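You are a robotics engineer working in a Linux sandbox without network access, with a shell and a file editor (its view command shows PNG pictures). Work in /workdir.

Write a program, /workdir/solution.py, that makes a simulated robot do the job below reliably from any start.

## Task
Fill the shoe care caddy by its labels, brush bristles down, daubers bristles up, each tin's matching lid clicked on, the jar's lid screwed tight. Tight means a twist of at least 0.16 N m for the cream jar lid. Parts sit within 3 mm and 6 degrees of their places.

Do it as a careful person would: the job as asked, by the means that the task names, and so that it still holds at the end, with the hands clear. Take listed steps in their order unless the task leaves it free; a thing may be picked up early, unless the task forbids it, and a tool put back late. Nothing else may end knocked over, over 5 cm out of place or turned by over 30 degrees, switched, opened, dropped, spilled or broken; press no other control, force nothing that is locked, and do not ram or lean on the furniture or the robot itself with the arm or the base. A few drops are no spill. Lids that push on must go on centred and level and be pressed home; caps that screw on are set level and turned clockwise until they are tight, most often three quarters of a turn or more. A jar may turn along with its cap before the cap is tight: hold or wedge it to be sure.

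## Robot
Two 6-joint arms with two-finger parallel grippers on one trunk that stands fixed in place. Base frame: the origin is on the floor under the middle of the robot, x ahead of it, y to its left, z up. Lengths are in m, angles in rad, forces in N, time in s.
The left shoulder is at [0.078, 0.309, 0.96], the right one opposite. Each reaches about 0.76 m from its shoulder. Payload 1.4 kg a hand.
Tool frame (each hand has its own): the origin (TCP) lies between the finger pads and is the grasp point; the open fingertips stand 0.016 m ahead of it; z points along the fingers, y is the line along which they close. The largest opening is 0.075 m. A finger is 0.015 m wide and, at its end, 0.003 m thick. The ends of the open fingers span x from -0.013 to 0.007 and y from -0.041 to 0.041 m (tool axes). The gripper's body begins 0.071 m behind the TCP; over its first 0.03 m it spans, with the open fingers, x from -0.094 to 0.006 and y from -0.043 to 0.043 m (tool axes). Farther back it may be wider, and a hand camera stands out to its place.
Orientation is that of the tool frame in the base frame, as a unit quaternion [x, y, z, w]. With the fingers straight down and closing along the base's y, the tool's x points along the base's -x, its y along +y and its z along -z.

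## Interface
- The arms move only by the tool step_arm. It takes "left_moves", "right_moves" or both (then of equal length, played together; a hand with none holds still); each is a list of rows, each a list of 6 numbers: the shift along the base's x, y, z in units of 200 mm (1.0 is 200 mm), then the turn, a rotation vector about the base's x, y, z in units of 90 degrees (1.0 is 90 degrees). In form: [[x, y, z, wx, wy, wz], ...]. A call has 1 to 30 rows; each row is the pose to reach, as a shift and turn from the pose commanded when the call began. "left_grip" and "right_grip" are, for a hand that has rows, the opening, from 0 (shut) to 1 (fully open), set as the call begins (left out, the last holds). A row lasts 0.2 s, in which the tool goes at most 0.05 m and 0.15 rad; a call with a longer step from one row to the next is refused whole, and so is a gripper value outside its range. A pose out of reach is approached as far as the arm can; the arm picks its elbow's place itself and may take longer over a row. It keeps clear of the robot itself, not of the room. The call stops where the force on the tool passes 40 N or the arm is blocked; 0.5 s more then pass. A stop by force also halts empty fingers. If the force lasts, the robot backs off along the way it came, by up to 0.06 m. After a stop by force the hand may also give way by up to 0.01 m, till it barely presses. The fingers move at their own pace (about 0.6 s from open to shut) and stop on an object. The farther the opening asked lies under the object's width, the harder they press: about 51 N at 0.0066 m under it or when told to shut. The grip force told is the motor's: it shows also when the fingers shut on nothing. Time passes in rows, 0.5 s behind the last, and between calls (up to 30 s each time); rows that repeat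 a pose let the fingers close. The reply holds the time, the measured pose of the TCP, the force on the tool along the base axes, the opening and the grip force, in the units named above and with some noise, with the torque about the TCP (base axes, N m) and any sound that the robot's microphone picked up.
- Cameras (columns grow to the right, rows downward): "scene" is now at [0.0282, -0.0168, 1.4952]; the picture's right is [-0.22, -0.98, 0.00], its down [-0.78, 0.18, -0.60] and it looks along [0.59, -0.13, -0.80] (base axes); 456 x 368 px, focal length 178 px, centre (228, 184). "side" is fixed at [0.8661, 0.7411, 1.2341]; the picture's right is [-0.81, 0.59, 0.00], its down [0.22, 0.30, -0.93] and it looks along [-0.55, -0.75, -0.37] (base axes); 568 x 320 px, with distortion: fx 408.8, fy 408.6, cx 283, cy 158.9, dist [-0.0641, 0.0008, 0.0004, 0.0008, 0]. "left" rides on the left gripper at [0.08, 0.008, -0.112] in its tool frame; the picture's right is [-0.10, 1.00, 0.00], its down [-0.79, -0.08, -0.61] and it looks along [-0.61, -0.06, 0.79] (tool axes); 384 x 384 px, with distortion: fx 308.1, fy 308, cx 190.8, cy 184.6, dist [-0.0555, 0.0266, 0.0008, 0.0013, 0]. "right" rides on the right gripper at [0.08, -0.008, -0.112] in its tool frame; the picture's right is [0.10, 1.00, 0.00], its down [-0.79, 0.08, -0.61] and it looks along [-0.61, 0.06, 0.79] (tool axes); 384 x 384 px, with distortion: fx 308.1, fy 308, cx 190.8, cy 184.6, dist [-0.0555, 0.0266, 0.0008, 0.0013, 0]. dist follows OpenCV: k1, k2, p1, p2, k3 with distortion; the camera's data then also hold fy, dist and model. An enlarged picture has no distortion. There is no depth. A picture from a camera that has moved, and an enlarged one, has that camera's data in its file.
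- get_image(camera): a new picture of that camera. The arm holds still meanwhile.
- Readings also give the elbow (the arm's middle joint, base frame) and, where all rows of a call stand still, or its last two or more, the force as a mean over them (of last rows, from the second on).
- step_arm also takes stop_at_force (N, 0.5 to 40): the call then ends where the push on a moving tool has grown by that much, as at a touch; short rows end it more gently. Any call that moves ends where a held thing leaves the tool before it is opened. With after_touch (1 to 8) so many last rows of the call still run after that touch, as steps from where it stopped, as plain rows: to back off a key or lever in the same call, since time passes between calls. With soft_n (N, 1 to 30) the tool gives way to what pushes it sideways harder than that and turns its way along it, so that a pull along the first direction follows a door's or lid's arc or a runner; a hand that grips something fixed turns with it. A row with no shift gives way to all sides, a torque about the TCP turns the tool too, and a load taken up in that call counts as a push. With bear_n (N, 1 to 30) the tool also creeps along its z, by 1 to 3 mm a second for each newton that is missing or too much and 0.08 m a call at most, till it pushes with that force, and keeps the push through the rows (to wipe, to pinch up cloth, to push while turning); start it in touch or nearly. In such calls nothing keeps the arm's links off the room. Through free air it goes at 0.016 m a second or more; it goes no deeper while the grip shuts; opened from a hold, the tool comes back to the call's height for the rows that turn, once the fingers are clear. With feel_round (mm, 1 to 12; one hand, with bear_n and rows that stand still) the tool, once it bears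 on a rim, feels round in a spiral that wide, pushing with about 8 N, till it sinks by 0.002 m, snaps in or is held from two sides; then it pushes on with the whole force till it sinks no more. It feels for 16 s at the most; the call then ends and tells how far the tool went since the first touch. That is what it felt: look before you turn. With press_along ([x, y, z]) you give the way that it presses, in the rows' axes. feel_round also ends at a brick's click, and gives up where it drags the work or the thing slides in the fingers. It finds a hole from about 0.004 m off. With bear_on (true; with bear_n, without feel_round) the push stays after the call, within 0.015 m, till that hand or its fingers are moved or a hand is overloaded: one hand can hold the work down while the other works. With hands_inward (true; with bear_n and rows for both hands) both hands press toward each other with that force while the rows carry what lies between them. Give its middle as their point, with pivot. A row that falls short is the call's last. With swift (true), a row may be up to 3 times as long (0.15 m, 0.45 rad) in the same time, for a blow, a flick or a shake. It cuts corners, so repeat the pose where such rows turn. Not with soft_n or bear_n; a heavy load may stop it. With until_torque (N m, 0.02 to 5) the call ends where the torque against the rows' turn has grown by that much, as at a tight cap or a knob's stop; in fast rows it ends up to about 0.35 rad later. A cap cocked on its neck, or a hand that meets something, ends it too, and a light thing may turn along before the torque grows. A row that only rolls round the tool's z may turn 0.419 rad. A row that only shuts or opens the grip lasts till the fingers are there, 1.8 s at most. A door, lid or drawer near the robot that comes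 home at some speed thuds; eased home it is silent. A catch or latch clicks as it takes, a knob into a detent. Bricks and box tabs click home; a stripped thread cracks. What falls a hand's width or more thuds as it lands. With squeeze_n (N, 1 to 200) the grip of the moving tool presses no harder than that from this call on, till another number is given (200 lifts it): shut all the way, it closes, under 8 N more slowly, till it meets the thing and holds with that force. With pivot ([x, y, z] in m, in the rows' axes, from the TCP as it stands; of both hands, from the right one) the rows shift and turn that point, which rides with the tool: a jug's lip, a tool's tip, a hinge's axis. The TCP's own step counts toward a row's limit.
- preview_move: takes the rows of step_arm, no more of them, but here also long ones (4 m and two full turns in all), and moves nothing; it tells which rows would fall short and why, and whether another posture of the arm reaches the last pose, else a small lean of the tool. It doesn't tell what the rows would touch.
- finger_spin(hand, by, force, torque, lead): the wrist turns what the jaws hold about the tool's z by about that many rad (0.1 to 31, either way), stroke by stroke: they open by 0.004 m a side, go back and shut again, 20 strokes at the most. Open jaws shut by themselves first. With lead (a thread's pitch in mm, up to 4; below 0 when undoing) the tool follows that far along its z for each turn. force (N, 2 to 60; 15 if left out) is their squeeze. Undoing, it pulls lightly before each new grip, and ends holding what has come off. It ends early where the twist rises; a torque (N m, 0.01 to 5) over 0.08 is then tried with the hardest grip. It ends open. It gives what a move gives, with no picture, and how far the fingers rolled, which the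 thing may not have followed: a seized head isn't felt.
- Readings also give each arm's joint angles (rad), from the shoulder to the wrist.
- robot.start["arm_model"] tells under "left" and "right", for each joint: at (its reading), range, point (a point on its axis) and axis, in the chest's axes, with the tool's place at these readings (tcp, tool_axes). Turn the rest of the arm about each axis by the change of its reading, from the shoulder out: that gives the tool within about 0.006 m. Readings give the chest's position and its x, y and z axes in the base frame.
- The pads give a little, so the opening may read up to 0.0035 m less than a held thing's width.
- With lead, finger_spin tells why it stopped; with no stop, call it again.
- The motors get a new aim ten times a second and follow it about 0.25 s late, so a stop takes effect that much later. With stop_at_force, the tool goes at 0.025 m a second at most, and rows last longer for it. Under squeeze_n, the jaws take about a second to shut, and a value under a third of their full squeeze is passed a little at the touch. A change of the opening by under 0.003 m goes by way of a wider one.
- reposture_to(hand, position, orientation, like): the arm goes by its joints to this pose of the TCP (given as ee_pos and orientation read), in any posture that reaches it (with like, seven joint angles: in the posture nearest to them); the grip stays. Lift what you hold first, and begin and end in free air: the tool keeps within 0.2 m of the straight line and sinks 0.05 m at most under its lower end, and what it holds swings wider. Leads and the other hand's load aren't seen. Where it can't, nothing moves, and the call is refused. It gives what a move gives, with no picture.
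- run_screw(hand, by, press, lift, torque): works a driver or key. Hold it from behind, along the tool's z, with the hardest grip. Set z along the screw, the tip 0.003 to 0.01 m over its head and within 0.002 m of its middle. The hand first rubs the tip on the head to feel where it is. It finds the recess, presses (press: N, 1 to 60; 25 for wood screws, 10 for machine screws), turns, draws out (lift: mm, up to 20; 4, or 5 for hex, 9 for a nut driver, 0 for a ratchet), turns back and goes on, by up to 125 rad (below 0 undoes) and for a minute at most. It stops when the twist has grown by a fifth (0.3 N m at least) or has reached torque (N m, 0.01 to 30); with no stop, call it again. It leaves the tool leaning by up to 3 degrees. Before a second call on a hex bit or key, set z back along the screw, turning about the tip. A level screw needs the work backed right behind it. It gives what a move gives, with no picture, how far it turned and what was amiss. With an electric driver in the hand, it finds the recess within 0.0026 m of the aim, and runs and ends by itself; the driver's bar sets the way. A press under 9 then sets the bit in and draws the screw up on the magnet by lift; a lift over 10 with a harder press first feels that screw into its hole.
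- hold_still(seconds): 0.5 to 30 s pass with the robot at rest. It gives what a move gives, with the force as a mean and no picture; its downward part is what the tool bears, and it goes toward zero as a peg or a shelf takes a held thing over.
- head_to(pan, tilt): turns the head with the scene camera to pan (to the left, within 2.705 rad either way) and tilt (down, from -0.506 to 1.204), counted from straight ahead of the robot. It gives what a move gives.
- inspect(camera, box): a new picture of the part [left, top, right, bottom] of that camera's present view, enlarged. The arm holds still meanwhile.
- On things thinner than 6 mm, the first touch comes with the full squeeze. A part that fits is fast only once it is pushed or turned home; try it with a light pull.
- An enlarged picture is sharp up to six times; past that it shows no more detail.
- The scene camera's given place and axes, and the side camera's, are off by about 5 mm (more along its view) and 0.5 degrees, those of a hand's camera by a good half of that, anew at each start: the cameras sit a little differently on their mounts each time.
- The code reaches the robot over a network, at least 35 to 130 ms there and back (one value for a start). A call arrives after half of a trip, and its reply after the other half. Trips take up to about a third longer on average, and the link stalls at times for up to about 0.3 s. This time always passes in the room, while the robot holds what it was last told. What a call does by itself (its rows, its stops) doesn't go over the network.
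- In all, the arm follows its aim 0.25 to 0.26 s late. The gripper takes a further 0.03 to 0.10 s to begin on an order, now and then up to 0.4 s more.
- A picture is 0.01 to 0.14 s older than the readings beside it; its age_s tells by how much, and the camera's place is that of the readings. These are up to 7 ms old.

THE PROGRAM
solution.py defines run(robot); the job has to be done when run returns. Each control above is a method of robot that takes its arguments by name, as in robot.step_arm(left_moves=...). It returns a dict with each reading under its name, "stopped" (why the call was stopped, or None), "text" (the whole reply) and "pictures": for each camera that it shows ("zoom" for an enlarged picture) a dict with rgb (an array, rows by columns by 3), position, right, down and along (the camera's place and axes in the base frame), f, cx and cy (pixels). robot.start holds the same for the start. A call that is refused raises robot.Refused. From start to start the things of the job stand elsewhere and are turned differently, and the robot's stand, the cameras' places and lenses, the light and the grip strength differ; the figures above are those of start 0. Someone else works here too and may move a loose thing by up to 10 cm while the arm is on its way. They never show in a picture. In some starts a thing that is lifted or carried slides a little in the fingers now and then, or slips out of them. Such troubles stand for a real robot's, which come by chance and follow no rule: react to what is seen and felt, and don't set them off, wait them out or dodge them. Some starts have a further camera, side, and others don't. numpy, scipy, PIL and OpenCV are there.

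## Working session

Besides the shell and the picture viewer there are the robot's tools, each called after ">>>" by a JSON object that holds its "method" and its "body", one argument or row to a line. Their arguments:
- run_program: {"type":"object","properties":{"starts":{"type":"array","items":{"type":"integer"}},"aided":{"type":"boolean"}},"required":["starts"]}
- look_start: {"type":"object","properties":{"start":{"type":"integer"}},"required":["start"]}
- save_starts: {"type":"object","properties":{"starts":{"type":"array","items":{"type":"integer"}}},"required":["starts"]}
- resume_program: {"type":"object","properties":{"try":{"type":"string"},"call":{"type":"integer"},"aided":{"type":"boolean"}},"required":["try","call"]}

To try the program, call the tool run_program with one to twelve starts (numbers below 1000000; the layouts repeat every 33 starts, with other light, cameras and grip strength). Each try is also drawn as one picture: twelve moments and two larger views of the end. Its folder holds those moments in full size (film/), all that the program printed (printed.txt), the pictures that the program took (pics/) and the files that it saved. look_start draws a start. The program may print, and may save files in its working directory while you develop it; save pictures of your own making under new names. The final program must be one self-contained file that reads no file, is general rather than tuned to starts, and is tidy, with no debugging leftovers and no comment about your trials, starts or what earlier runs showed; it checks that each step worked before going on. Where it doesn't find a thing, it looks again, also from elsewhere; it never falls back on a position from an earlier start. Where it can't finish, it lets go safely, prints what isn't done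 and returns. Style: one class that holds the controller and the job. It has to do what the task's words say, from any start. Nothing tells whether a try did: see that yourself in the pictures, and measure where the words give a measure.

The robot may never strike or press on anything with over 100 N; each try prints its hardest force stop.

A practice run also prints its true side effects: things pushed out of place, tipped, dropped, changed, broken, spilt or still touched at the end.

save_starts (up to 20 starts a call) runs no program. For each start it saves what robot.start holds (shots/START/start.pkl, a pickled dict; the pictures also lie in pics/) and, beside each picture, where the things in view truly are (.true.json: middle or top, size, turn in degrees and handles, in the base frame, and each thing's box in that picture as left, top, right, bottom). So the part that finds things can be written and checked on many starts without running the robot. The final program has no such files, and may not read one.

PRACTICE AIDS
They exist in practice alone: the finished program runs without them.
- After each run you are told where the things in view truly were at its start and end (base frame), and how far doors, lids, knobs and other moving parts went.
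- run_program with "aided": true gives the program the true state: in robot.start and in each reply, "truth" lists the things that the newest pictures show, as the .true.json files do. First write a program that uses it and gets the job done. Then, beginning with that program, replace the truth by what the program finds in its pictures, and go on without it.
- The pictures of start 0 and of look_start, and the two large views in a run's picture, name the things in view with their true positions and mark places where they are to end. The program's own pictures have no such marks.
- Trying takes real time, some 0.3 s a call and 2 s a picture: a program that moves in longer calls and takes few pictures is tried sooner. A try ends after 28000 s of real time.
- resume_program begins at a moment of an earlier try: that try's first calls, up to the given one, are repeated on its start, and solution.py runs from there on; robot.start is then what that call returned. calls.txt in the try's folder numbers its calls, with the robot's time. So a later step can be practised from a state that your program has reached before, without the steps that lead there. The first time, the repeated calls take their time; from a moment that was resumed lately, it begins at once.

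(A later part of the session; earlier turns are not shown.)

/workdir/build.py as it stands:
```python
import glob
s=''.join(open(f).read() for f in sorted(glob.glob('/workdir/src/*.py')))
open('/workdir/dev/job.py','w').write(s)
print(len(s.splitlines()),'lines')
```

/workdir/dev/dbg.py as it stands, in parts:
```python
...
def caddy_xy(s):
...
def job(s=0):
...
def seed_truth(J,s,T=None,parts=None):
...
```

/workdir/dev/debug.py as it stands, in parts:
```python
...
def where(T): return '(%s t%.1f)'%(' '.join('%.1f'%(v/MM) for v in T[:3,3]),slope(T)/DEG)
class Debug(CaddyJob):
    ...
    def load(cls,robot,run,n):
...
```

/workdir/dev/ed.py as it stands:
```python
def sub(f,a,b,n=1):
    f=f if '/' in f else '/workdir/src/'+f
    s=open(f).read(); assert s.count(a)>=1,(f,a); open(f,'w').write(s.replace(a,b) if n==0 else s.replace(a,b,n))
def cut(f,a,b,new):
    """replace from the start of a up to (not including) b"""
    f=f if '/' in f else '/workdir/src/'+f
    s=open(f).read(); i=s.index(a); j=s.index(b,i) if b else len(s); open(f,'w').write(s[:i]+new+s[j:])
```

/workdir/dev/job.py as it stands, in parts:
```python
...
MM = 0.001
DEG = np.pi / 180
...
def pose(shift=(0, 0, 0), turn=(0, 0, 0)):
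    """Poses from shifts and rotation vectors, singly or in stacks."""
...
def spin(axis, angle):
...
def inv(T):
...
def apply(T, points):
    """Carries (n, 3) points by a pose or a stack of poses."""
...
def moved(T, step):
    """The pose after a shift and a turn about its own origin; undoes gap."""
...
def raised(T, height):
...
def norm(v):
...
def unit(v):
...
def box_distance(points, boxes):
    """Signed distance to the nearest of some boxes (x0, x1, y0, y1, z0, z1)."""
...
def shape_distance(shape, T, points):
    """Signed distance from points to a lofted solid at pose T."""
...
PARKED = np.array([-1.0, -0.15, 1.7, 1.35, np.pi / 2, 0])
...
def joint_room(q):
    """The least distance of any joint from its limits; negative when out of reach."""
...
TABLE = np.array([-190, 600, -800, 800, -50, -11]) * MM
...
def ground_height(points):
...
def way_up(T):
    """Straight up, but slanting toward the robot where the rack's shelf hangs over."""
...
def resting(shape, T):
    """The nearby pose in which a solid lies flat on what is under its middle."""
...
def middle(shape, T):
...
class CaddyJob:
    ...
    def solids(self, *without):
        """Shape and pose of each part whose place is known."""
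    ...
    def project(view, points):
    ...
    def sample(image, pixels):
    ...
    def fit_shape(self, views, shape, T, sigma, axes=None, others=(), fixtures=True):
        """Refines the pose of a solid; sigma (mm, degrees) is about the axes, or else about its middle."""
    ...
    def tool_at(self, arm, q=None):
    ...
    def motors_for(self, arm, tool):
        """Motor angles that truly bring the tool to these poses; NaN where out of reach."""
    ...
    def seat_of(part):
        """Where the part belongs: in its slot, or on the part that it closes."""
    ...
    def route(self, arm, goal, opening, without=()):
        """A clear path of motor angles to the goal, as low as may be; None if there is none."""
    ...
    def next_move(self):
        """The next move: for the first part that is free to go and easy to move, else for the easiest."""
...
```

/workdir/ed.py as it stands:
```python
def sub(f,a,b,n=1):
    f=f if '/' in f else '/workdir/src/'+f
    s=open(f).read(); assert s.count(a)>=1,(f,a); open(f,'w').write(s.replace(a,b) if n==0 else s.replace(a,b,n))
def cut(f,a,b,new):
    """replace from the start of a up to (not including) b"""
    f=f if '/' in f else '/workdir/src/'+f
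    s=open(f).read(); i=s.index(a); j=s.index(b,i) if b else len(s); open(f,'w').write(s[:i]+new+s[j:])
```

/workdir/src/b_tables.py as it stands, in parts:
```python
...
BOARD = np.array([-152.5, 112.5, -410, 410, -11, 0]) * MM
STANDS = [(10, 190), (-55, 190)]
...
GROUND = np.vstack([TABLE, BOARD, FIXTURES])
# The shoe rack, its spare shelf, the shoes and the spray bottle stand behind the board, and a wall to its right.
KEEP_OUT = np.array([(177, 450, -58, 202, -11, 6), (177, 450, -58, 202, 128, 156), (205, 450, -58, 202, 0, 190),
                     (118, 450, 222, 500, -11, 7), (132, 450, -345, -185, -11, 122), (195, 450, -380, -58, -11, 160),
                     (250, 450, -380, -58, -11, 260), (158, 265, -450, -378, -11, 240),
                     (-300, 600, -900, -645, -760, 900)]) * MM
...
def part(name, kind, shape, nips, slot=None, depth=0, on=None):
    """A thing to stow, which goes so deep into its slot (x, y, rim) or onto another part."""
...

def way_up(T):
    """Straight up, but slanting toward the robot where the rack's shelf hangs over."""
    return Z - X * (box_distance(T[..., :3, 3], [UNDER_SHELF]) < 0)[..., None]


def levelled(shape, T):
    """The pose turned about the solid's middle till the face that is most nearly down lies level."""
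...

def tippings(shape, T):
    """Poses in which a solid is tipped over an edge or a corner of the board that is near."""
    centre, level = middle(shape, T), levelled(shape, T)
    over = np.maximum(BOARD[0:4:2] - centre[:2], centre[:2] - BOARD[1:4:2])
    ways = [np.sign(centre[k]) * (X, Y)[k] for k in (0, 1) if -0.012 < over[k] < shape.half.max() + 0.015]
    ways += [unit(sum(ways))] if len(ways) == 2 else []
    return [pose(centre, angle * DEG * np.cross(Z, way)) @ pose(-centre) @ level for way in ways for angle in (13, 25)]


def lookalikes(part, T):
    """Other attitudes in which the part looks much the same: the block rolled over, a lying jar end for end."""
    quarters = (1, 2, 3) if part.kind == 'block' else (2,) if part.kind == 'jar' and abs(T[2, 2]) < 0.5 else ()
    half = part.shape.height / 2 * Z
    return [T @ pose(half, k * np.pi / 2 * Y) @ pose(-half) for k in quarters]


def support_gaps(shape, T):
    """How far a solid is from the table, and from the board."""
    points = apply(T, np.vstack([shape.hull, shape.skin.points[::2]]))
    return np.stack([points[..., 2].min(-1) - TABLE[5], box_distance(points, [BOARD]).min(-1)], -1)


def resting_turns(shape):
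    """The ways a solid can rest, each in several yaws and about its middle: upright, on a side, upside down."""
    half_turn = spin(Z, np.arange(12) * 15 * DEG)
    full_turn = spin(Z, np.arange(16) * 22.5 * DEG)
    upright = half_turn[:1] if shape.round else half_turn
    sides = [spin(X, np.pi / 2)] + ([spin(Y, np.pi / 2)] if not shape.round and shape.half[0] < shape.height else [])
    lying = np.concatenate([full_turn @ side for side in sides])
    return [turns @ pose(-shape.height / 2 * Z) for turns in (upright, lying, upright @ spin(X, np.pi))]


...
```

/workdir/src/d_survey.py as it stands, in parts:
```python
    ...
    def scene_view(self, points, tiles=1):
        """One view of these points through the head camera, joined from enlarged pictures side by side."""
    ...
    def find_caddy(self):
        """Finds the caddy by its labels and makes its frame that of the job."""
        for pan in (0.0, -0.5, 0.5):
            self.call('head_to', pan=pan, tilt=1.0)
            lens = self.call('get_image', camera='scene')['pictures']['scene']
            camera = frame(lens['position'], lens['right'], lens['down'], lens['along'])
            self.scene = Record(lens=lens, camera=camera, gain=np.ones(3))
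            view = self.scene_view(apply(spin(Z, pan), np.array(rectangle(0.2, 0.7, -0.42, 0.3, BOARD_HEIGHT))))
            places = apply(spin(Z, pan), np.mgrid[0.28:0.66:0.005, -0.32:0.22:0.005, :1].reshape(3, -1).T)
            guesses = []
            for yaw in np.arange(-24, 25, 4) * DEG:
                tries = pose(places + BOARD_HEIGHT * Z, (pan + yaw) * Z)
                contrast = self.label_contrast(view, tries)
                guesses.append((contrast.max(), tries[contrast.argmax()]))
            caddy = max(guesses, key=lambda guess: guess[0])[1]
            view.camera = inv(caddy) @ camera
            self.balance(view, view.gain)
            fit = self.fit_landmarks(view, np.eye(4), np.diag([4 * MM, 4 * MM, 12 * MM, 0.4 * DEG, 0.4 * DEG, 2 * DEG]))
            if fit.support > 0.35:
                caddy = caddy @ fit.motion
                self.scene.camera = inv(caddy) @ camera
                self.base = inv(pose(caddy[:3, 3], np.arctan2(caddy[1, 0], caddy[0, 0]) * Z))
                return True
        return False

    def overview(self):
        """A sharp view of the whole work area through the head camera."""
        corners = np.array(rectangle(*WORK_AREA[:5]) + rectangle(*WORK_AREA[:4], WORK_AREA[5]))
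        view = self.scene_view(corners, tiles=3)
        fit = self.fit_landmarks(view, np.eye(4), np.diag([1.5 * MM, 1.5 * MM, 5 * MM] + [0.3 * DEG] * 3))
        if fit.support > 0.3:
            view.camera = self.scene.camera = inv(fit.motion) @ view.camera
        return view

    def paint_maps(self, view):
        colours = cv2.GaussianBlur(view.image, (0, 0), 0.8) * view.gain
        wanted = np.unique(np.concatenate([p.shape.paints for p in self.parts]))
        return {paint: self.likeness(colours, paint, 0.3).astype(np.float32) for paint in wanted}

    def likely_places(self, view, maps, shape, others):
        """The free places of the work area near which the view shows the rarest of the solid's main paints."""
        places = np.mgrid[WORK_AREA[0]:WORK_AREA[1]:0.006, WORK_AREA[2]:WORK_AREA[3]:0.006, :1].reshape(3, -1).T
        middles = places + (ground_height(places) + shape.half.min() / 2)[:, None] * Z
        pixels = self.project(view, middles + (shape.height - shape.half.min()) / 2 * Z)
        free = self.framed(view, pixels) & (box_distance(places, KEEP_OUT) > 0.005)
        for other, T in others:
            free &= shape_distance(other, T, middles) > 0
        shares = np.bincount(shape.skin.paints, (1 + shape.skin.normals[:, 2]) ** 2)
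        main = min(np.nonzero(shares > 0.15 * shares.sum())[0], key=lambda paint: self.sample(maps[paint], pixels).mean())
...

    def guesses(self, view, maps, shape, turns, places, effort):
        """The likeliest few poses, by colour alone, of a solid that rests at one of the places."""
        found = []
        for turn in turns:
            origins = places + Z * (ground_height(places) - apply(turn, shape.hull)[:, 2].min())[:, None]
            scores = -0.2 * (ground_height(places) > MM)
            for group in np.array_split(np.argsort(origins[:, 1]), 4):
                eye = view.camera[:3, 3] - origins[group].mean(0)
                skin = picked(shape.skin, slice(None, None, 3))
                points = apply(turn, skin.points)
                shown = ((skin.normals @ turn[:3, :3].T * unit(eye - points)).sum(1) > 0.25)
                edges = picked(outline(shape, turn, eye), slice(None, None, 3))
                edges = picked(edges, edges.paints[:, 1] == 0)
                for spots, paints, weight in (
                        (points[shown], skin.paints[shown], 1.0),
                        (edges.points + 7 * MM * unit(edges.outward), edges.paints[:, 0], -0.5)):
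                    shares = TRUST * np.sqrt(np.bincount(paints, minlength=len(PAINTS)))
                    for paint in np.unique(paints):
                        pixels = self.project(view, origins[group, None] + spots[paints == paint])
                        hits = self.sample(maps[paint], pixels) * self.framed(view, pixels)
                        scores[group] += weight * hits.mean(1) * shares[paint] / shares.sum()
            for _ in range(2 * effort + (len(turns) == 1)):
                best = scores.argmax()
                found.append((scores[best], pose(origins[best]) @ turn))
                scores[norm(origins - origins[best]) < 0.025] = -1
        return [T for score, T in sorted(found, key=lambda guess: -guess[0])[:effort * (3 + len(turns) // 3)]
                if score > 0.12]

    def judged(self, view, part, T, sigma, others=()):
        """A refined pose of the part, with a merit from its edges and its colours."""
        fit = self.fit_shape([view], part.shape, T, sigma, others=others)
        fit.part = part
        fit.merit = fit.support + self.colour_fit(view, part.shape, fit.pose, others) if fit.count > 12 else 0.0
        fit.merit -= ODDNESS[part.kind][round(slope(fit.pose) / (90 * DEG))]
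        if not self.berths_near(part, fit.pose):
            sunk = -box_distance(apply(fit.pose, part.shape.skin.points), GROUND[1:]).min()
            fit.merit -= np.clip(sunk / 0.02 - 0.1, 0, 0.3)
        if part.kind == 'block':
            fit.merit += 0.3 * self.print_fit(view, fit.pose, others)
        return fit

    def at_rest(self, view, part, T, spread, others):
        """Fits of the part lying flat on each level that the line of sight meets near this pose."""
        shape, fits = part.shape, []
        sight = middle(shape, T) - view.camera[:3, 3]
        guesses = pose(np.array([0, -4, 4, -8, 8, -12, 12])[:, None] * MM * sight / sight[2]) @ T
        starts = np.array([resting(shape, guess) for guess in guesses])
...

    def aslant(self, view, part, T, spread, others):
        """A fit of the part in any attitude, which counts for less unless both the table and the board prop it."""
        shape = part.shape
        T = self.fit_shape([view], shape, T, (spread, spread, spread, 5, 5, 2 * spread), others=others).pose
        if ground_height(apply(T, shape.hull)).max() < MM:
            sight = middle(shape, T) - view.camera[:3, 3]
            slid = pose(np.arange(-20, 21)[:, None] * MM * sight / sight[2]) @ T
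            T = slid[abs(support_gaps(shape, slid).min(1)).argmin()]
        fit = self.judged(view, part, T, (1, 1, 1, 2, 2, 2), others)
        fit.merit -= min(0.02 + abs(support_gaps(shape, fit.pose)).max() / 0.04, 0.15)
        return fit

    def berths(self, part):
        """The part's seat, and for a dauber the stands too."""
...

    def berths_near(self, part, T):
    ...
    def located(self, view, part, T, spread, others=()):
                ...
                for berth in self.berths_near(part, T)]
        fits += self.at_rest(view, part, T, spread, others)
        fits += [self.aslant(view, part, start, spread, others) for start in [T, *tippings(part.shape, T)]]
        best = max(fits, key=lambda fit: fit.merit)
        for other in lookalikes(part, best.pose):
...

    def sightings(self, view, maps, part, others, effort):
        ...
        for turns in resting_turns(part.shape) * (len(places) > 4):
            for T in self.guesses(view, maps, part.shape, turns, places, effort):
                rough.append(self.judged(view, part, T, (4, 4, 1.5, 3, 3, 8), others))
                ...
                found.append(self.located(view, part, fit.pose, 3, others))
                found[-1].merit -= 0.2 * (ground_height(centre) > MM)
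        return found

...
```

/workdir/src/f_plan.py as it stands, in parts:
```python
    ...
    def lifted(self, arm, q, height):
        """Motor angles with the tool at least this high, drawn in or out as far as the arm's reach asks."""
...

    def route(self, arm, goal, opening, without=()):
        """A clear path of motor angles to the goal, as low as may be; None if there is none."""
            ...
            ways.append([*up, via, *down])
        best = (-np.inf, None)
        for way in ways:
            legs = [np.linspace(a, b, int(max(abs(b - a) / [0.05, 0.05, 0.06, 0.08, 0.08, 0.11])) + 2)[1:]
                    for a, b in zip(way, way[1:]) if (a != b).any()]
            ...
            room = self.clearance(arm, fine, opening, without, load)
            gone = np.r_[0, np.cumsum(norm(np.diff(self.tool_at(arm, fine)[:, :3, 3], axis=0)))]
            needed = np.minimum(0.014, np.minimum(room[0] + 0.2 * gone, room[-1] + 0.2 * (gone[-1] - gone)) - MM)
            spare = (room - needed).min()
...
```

View /workdir/v.png

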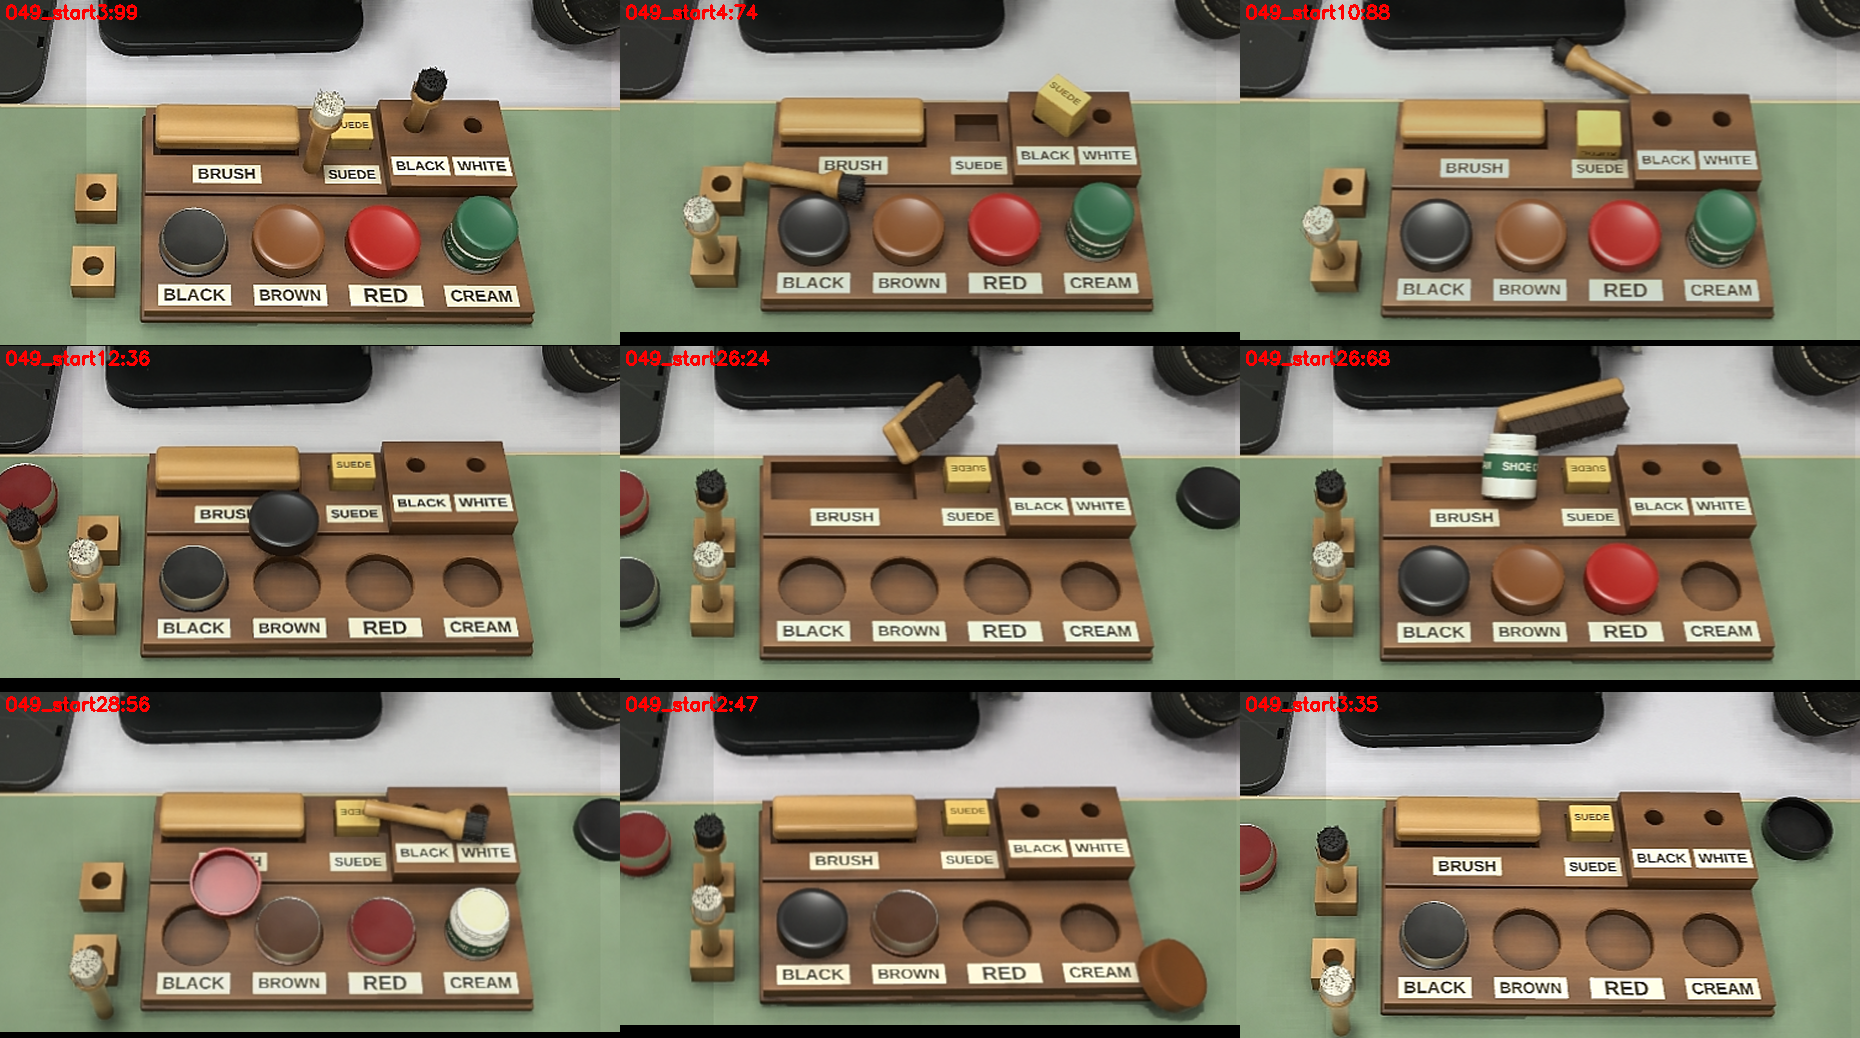

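```bash
cd /workdir/dev && cat > t38.py <<'E'
# caches the carries of each layout: (poses of all parts, part, arm, hold, start q, goal q, opening)
from dbg import *
import multiprocessing as mp
def one(s):
    J=job(s); J.base=pose(-caddy_xy(s)); seed_truth(J,s); out=[]
    for a in J.arms: a.q=PARKED
    for _ in range(25):
        m=J.next_move()
        if m is None: break
        p=m.part; tool=m.start@m.lean@m.grasp
        q0=J.motors_for(m.arm,pose(p.lift*way_up(tool))@tool); q1=J.motors_for(m.arm,raised(m.goal,(p.depth if m.home else 0)+.016)@m.grasp)
        out.append((s,[x.pose for x in J.parts],J.parts.index(p),m.index,inv(m.grasp),q0,q1,m.width))
        p.pose=J.seat_of(p) if m.home else resting(p.shape,m.goal) if p.kind!='dauber' else m.goal
        p.done=m.home
    return out
with mp.Pool(2) as P: R=sum(P.map(one,range(0,33,2)),[])
pickle.dump(R,open('carries.pkl','wb')); print(len(R))
E
cat > t39.py <<'E'
from dbg import *
import collections, multiprocessing as mp
R=pickle.load(open('carries.pkl','rb'))
def one(r):
    s,poses,k,a,hold,q0,q1,w=r
    J=job(s); J.base=pose(-caddy_xy(s))
    for p,T in zip(J.parts,poses): p.pose=T
    arm=J.arms[a]; p=J.parts[k]; arm.q,arm.held,arm.hold,arm.opening=q0,p,hold,w
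    t=time.time(); legs=J.route(arm,q1,w); t=time.time()-t
    if legs is None: return p.name,np.nan,np.nan,np.nan,t,np.nan
    path=np.vstack(legs); T=J.tool_at(arm,path)@hold; low=apply(T,p.shape.hull)[...,2].min(1); c=middle(p.shape,T)
    return p.name,(low-ground_height(c)).max()/MM,(low-ground_height(c)).mean()/MM,len(path),t,c[:,0].min()/MM
with mp.Pool(2) as P: O=P.map(one,R)
D=collections.defaultdict(list)
for o in O: D[o[0]].append(o[1:])
for n,v in D.items():
    v=np.array(v); print('%-13s n %2d none %d  max h %3.0f (worst %3.0f) mean h %3.0f rows %2.0f time %.1f/%.1f minx %.0f'%(n,len(v),np.isnan(v[:,0]).sum(),np.nanmean(v[:,0]),np.nanmax(v[:,0]),np.nanmean(v[:,1]),np.nanmean(v[:,2]),v[:,3].mean(),v[:,3].max(),np.nanmin(v[:,4])))
E
time python t38.py; python t39.py
```

```text
232
suede block   n 21 none 0  max h  75 (worst 118) mean h  51 rows 26 time 0.1/0.5 minx -176
brush         n 18 none 0  max h 150 (worst 174) mean h 105 rows 35 time 0.1/0.7 minx -147
black tin     n 18 none 0  max h 123 (worst 194) mean h  90 rows 26 time 0.2/0.6 minx -168
black lid     n 17 none 0  max h  74 (worst  90) mean h  50 rows 23 time 0.1/0.6 minx -36
brown tin     n 17 none 0  max h 132 (worst 151) mean h  97 rows 30 time 0.1/0.1 minx -62
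brown lid     n 21 none 0  max h  53 (worst  84) mean h  39 rows 20 time 0.2/0.6 minx -167
red tin       n 17 none 0  max h 118 (worst 146) mean h  83 rows 25 time 0.1/0.5 minx -52
red lid       n 17 none 0  max h  65 (worst  72) mean h  53 rows 23 time 0.1/0.6 minx -157
cream jar     n 18 none 0  max h 106 (worst 185) mean h  74 rows 31 time 0.1/0.1 minx -124
jar lid       n 34 none 0  max h 162 (worst 468) mean h 101 rows 27 time 0.3/0.7 minx -184
black dauber  n 17 none 0  max h  75 (worst  90) mean h  47 rows 19 time 0.0/0.1 minx -28
white dauber  n 17 none 0  max h 129 (worst 140) mean h  84 rows 27 time 0.1/0.1 minx -117
real	4m7.475s
user	7m24.593s
sys	0m3.652s
```

```bash
cd /workdir && python - <<'E'
from ed import *
cut('f_plan.py',"    def route(self","        best = (-np.inf, None)",'''    def ways(self, arm, goal):
        """Waypoints of ever higher ways to the goal: straight across, tucked in, and round by random poses."""
        yield [arm.q, goal]
        for height in (0.06, 0.075, 0.09, 0.11, 0.135, 0.17, 0.21):
            up, down = ([q, self.lifted(arm, q, min(height, self.tool_at(arm, q)[2, 3] + 0.04)), self.lifted(arm, q, height)]
                        for q in (arm.q, goal))
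            yield up + down[::-1]
            for tucked, turned in ((up[-1], down[-1]), (down[-1], up[-1])):
                yield [*up, np.r_[turned[0], tucked[1:]], *down[::-1]]
            tools = self.tool_at(arm, up[-1] + self.random.uniform(0.25, 0.75, (40, 1)) * (down[-1] - up[-1]))
            tools[:, 2, 3] = height
            scatter = np.array([0.07, 0.03, 0, 0.1, 0.3, 0.5]) * np.linspace(0.4, 1.2, 40)[:, None]
            vias = self.motors_for(arm, moved(tools, self.random.normal(size=(40, 6)) * scatter))
            for via in vias[joint_room(vias) > 0][:20 if arm.held or height > 0.15 else 0]:
                yield [*up, via, *down[::-1]]

    def route(self, arm, goal, opening, without=()):
        """A clear path of motor angles to the goal, as low as may be and over the table; None if there is none."""
        load = (arm.held.shape, arm.hold) if arm.held else None
        without = (*without, arm.held)
''')
sub('f_plan.py',"        for way in ways:\n","        for way in self.ways(arm, goal):\n")
sub('f_plan.py',"""            gone = np.r_[0, np.cumsum(norm(np.diff(self.tool_at(arm, fine)[:, :3, 3], axis=0)))]
""","""            places = self.tool_at(arm, fine)[:, :3, 3]
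            if load:
                room = np.minimum(room, 0.2 * (places[:, 0] - TABLE[0] + 0.02))
            gone = np.r_[0, np.cumsum(norm(np.diff(places, axis=0)))]
""")
E
python build.py; cd dev; time python t39.py
```

```text
1885 lines
suede block   n 21 none 0  max h  57 (worst  90) mean h  37 rows 27 time 0.9/1.6 minx -176
brush         n 18 none 0  max h  73 (worst  97) mean h  49 rows 37 time 0.9/1.7 minx -141
black tin     n 18 none 0  max h 115 (worst 194) mean h  84 rows 26 time 1.3/1.9 minx -168
black lid     n 17 none 0  max h  69 (worst  72) mean h  46 rows 24 time 0.6/1.8 minx -78
brown tin     n 17 none 0  max h  94 (worst 151) mean h  70 rows 34 time 0.9/1.3 minx -62
brown lid     n 21 none 0  max h  44 (worst  65) mean h  31 rows 20 time 0.8/1.6 minx -167
red tin       n 17 none 0  max h  89 (worst 146) mean h  64 rows 25 time 0.9/1.2 minx -51
red lid       n 17 none 0  max h  54 (worst  74) mean h  44 rows 23 time 0.5/1.6 minx -157
cream jar     n 18 none 0  max h  92 (worst 134) mean h  65 rows 31 time 1.0/1.5 minx -124
jar lid       n 34 none 0  max h  82 (worst 155) mean h  66 rows 26 time 0.9/2.2 minx -165
black dauber  n 17 none 0  max h  74 (worst  91) mean h  47 rows 23 time 1.0/1.3 minx -79
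white dauber  n 17 none 0  max h 121 (worst 140) mean h  79 rows 28 time 1.2/1.5 minx -99
real	1m58.664s
user	3m43.873s
sys	0m8.788s
```

```bash
cd /workdir && cat dev/t5.py && python - <<'E'
from ed import *
sub('b_tables.py',"""# The shoe rack, its spare""","""# The holes in the caddy and the stands: x, y, half length, half width, the radius round that, floor.
HOLES = np.array([(-36.5, y, 0, 0, radius, 10) for y, radius in ((111, 27), (37, 27), (-37, 27), (-111, 23.4))]
                 + [(63.8, 82.4, 20, 61, 0, 10), (63.9, -21, 13.6, 18.7, 0, 10), (65.5, -73.8, 0, 0, 7.5, 10),
                    (65.5, -123.8, 0, 0, 7.5, 10)] + [(x, y, 0, 0, 7.5, 0) for x, y in STANDS]) * MM
# The shoe rack, its spare""")
sub('b_tables.py',"""def way_up(T):""","""def ground_distance(points):
    \"\"\"Signed distance to the table, the board, the rack's foot and the caddy with its holes.\"\"\"
    over = abs(points[..., None, :2] - HOLES[:, :2]) - HOLES[:, 2:4]
    sideways = norm(np.maximum(over, 0)) + np.minimum(over.max(-1), 0) - HOLES[:, 4]
    in_hole = np.minimum(-sideways, points[..., 2:] - HOLES[:, 5]).max(-1)
    return np.maximum(box_distance(points, [*GROUND, KEEP_OUT[0]]), in_hole)


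def way_up(T):""")
cut('b_tables.py',"def tippings(shape, T):","def lookalikes",'''def tippings(shape, T, on_caddy):
    """Poses in which a solid is tipped over an edge or a corner of the board that is near, or any way on the caddy."""
    centre, level = middle(shape, T), levelled(shape, T)
    over = np.maximum(BOARD[0:4:2] - centre[:2], centre[:2] - BOARD[1:4:2])
    ways = [np.sign(centre[k]) * (X, Y)[k] for k in (0, 1) if -0.012 < over[k] < shape.half.max() + 0.015]
    ways += [unit(sum(ways))] if len(ways) == 2 else []
    tips = [angle * way for way in ways for angle in (13, 25)] + [20 * way for way in (X, Y, -X, -Y) if on_caddy]
    return [pose(centre, np.cross(Z, tip) * DEG) @ pose(-centre) @ level for tip in tips]


''')
cut('b_tables.py',"def support_gaps(shape, T):","def resting_turns",'''def contacts(shape, T, others):
    """Points all over a solid, and how far each is from the ground and from the other solids."""
    points = apply(T, np.vstack([shape.hull[::2], shape.skin.points[::2]]))
    return points, np.min([ground_distance(points)] + [
        shape_distance(other, place, points) for other, place in others
        if norm(middle(other, place) - middle(shape, T)).min() < 0.13], 0)


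def wobble(shape, T, others):
    """How far a solid is from lying firmly: the widest gap to a support, on any side of its middle."""
    points, gaps = contacts(shape, T, others)
    sides = (points - middle(shape, T)) @ spin(Z, np.arange(8) * 45 * DEG)[:, :3, 0].T > -2 * MM
    return np.where(sides, abs(gaps)[:, None], np.inf).min(0).max()


''')
sub('d_survey.py',"""            sunk = -box_distance(apply(fit.pose, part.shape.skin.points), GROUND[1:]).min()
            fit.merit -= np.clip(sunk / 0.02 - 0.1, 0, 0.3)
""","""            sunk = -ground_distance(apply(fit.pose, part.shape.skin.points)).min()
            fit.merit -= np.clip(sunk / 0.02 - 0.1, 0, 0.6)
""")
sub('d_survey.py',"np.array([0, -4, 4, -8, 8, -12, 12])[:, None] * MM * sight / sight[2]","np.arange(-44, 48, 4)[:, None] * MM * sight / sight[2]")
cut('d_survey.py',"    def aslant(self","    def berths(self",'''    def aslant(self, view, part, T, spread, others):
        """A fit of the part in any attitude, where the line of sight first brings it to rest on something."""
        shape = part.shape
        T = self.fit_shape([view], shape, T, (spread, spread, spread, 5, 5, 2 * spread), others=others).pose
        sight = middle(shape, T) - view.camera[:3, 3]
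        for heights in (np.arange(40, -40, -8), np.arange(8, -1, -1)) * (not self.berths_near(part, T)):
            slid = pose(heights[:, None] * MM * sight / sight[2]) @ T
            T = slid[np.argmax(contacts(shape, slid, others)[1].min(1) < 0)]
        fit = self.judged(view, part, T, (1, 1, 1, 2, 2, 2), others)
        fit.merit -= min(0.04 + wobble(shape, fit.pose, others) / 0.025, 0.15)
        return fit

''')
sub('d_survey.py',"""        fits += self.at_rest(view, part, T, spread, others)
        fits += [self.aslant(view, part, start, spread, others) for start in [T, *tippings(part.shape, T)]]
""","""        on_caddy = part.moves and not fits and ground_height(apply(T, part.shape.hull)).max() > MM
        fits += self.at_rest(view, part, T, spread, others)
        fits += [self.aslant(view, part, start, spread, others) for start in [T, *tippings(part.shape, T, on_caddy)]]
""")
sub('d_survey.py',"""            view.camera = self.scene.camera = inv(fit.motion) @ view.camera
        return view
""","""            view.camera = self.scene.camera = inv(fit.motion) @ view.camera
        return self.compared(view)

    def compared(self, view):
        \"\"\"Marks in an overview what looks different from the first one.\"\"\"
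        first = self.scene.first = self.scene.first or view
        grid = np.stack(np.meshgrid(*map(np.arange, view.image.shape[1::-1])), -1)
        before = self.sample(first.image, (grid - view.centre) * first.f / view.f + first.centre) * first.gain
        now, before = (cv2.GaussianBlur(image.astype(np.float32), (0, 0), 1.2) for image in (view.image * view.gain, before))
        view.changed = cv2.blur(np.clip(norm(now - before) / (norm(before) + 60) / 0.06 - 1, 0, 1), (9, 9))
        return view

    def unlikeliness(self, view, part, middles):
        \"\"\"How unlikely the part is at these places: on the caddy, or once handled anywhere, where nothing has changed.\"\"\"
        changed = 1.0 if view.hand else self.sample(view.changed, self.project(view, middles))
        return (0.2 * (ground_height(middles) > MM) + 0.25 * (part.moves > 0)) * (1 - changed)
""")
sub('d_survey.py',"camera=camera, gain=np.ones(3))\n            view = self.scene_view(apply","camera=camera, gain=np.ones(3), first=None)\n            view = self.scene_view(apply")
sub('d_survey.py','''    def guesses(self, view, maps, shape, turns, places, effort):
        """The likeliest few poses, by colour alone, of a solid that rests at one of the places."""
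        found = []
''','''    def guesses(self, view, maps, part, turns, places, effort):
        """The likeliest few poses, by colour alone, of a part that rests at one of the places."""
        shape, found = part.shape, []
''')
sub('d_survey.py',"scores = -0.2 * (ground_height(places) > MM)","scores = -self.unlikeliness(view, part, origins)")
sub('d_survey.py',"self.guesses(view, maps, part.shape, turns","self.guesses(view, maps, part, turns")
sub('d_survey.py',"""                found[-1].merit -= 0.2 * (ground_height(centre) > MM)
""","""                found[-1].merit -= self.unlikeliness(view, part, apply(found[-1].pose, part.shape.skin.points)).mean()
""")
E
python build.py
```

```text
from dbg import *
import os
os.chdir('/workdir/dev')
S=[int(a) for a in sys.argv[1:]] or sorted(int(f.split('/')[-1][:-4]) for f in glob.glob('over/*.pkl'))
def one(s):
    v=pickle.load(open(f'over/{s}.pkl','rb')); v.image=v.image.astype(np.float32); J=job(s); T=things(s); t0=time.time(); found=[]; sg=J.sightings
    def rec(*a): r=sg(*a); found.extend(r); return r
    J.sightings=rec; J.find_parts(v,J.parts); line=''; errs=[]; low=[]; false=[]
    for p in J.parts:
        t=T[NAMES[p.name]]; c=np.array(t['centre'])-caddy_xy(s)
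        F=[f for f in found if f.part is p]
        bad=[f.merit for f in F if norm(middle(p.shape,f.pose)-c)>.02]
        if p.pose is None: line+=f' MISSING {p.name}({max([f.merit for f in F]+[0]):.2f})'; continue
        m=[f.merit for f in F if f.pose is p.pose]; m=m[0] if m else -1
        e=(middle(p.shape,p.pose)-c)*1000; dt=slope(p.pose)/DEG-t['tilt']; errs.append([*e,dt])
        low.append((round(m,2),s,p.name)); false.append((round(max(bad+[0]),2),round(m,2),s,p.name))
        if norm(e)>4 or abs(dt)>7: line+=f' {p.name} e={e.round()} dt={dt:.0f} m={m:.2f};'
    if line or len(S)<5: print(s,'%.1fs'%(time.time()-t0),np.median(np.abs(errs),0),line,flush=True)
    return low,false,overlay(J,v,1.3) if len(S)<5 else None
import multiprocessing as mp
with mp.Pool(2) as P: R=P.map(one,S)
f=lambda L:[' '.join(map(str,x)) for x in L]
print('lowest',f(sorted(sum([r[0] for r in R],[]))[:10])); print('false',f(sorted(sum([r[1] for r in R],[]))[::-1][:10]))
if len(S)<5: sheet([r[2] for r in R],1)
1922 lines
```

```bash
cd /workdir && wc -l src/*.py && cat build.py && cat wrap.py && cat dropwrap.py
```

```text
   209 src/a_head.py
   101 src/a_head2.py
   243 src/b_tables.py
    18 src/c_aaa.py
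   206 src/c_vision.py
   261 src/d_survey.py
   273 src/e_arm.py
   235 src/f_plan.py
   376 src/g_job.py
  1922 total
import glob
s=''.join(open(f).read() for f in sorted(glob.glob('/workdir/src/*.py')))
open('/workdir/dev/job.py','w').write(s)
print(len(s.splitlines()),'lines')
import sys; sys.path.insert(0,'/workdir/dev')
from debug import *
def run(robot):
    Debug(robot).go()
import sys; sys.path.insert(0,'/workdir/dev')
from debug import *
SETS=[['black lid','jar lid','white dauber'],['suede block','red lid','black dauber'],['brush','cream jar','brown lid']]
def run(robot):
    J=Dropper(robot); J.choose(SETS[J.start_no%3] if J.start_no%33!=21 else []).go()
```

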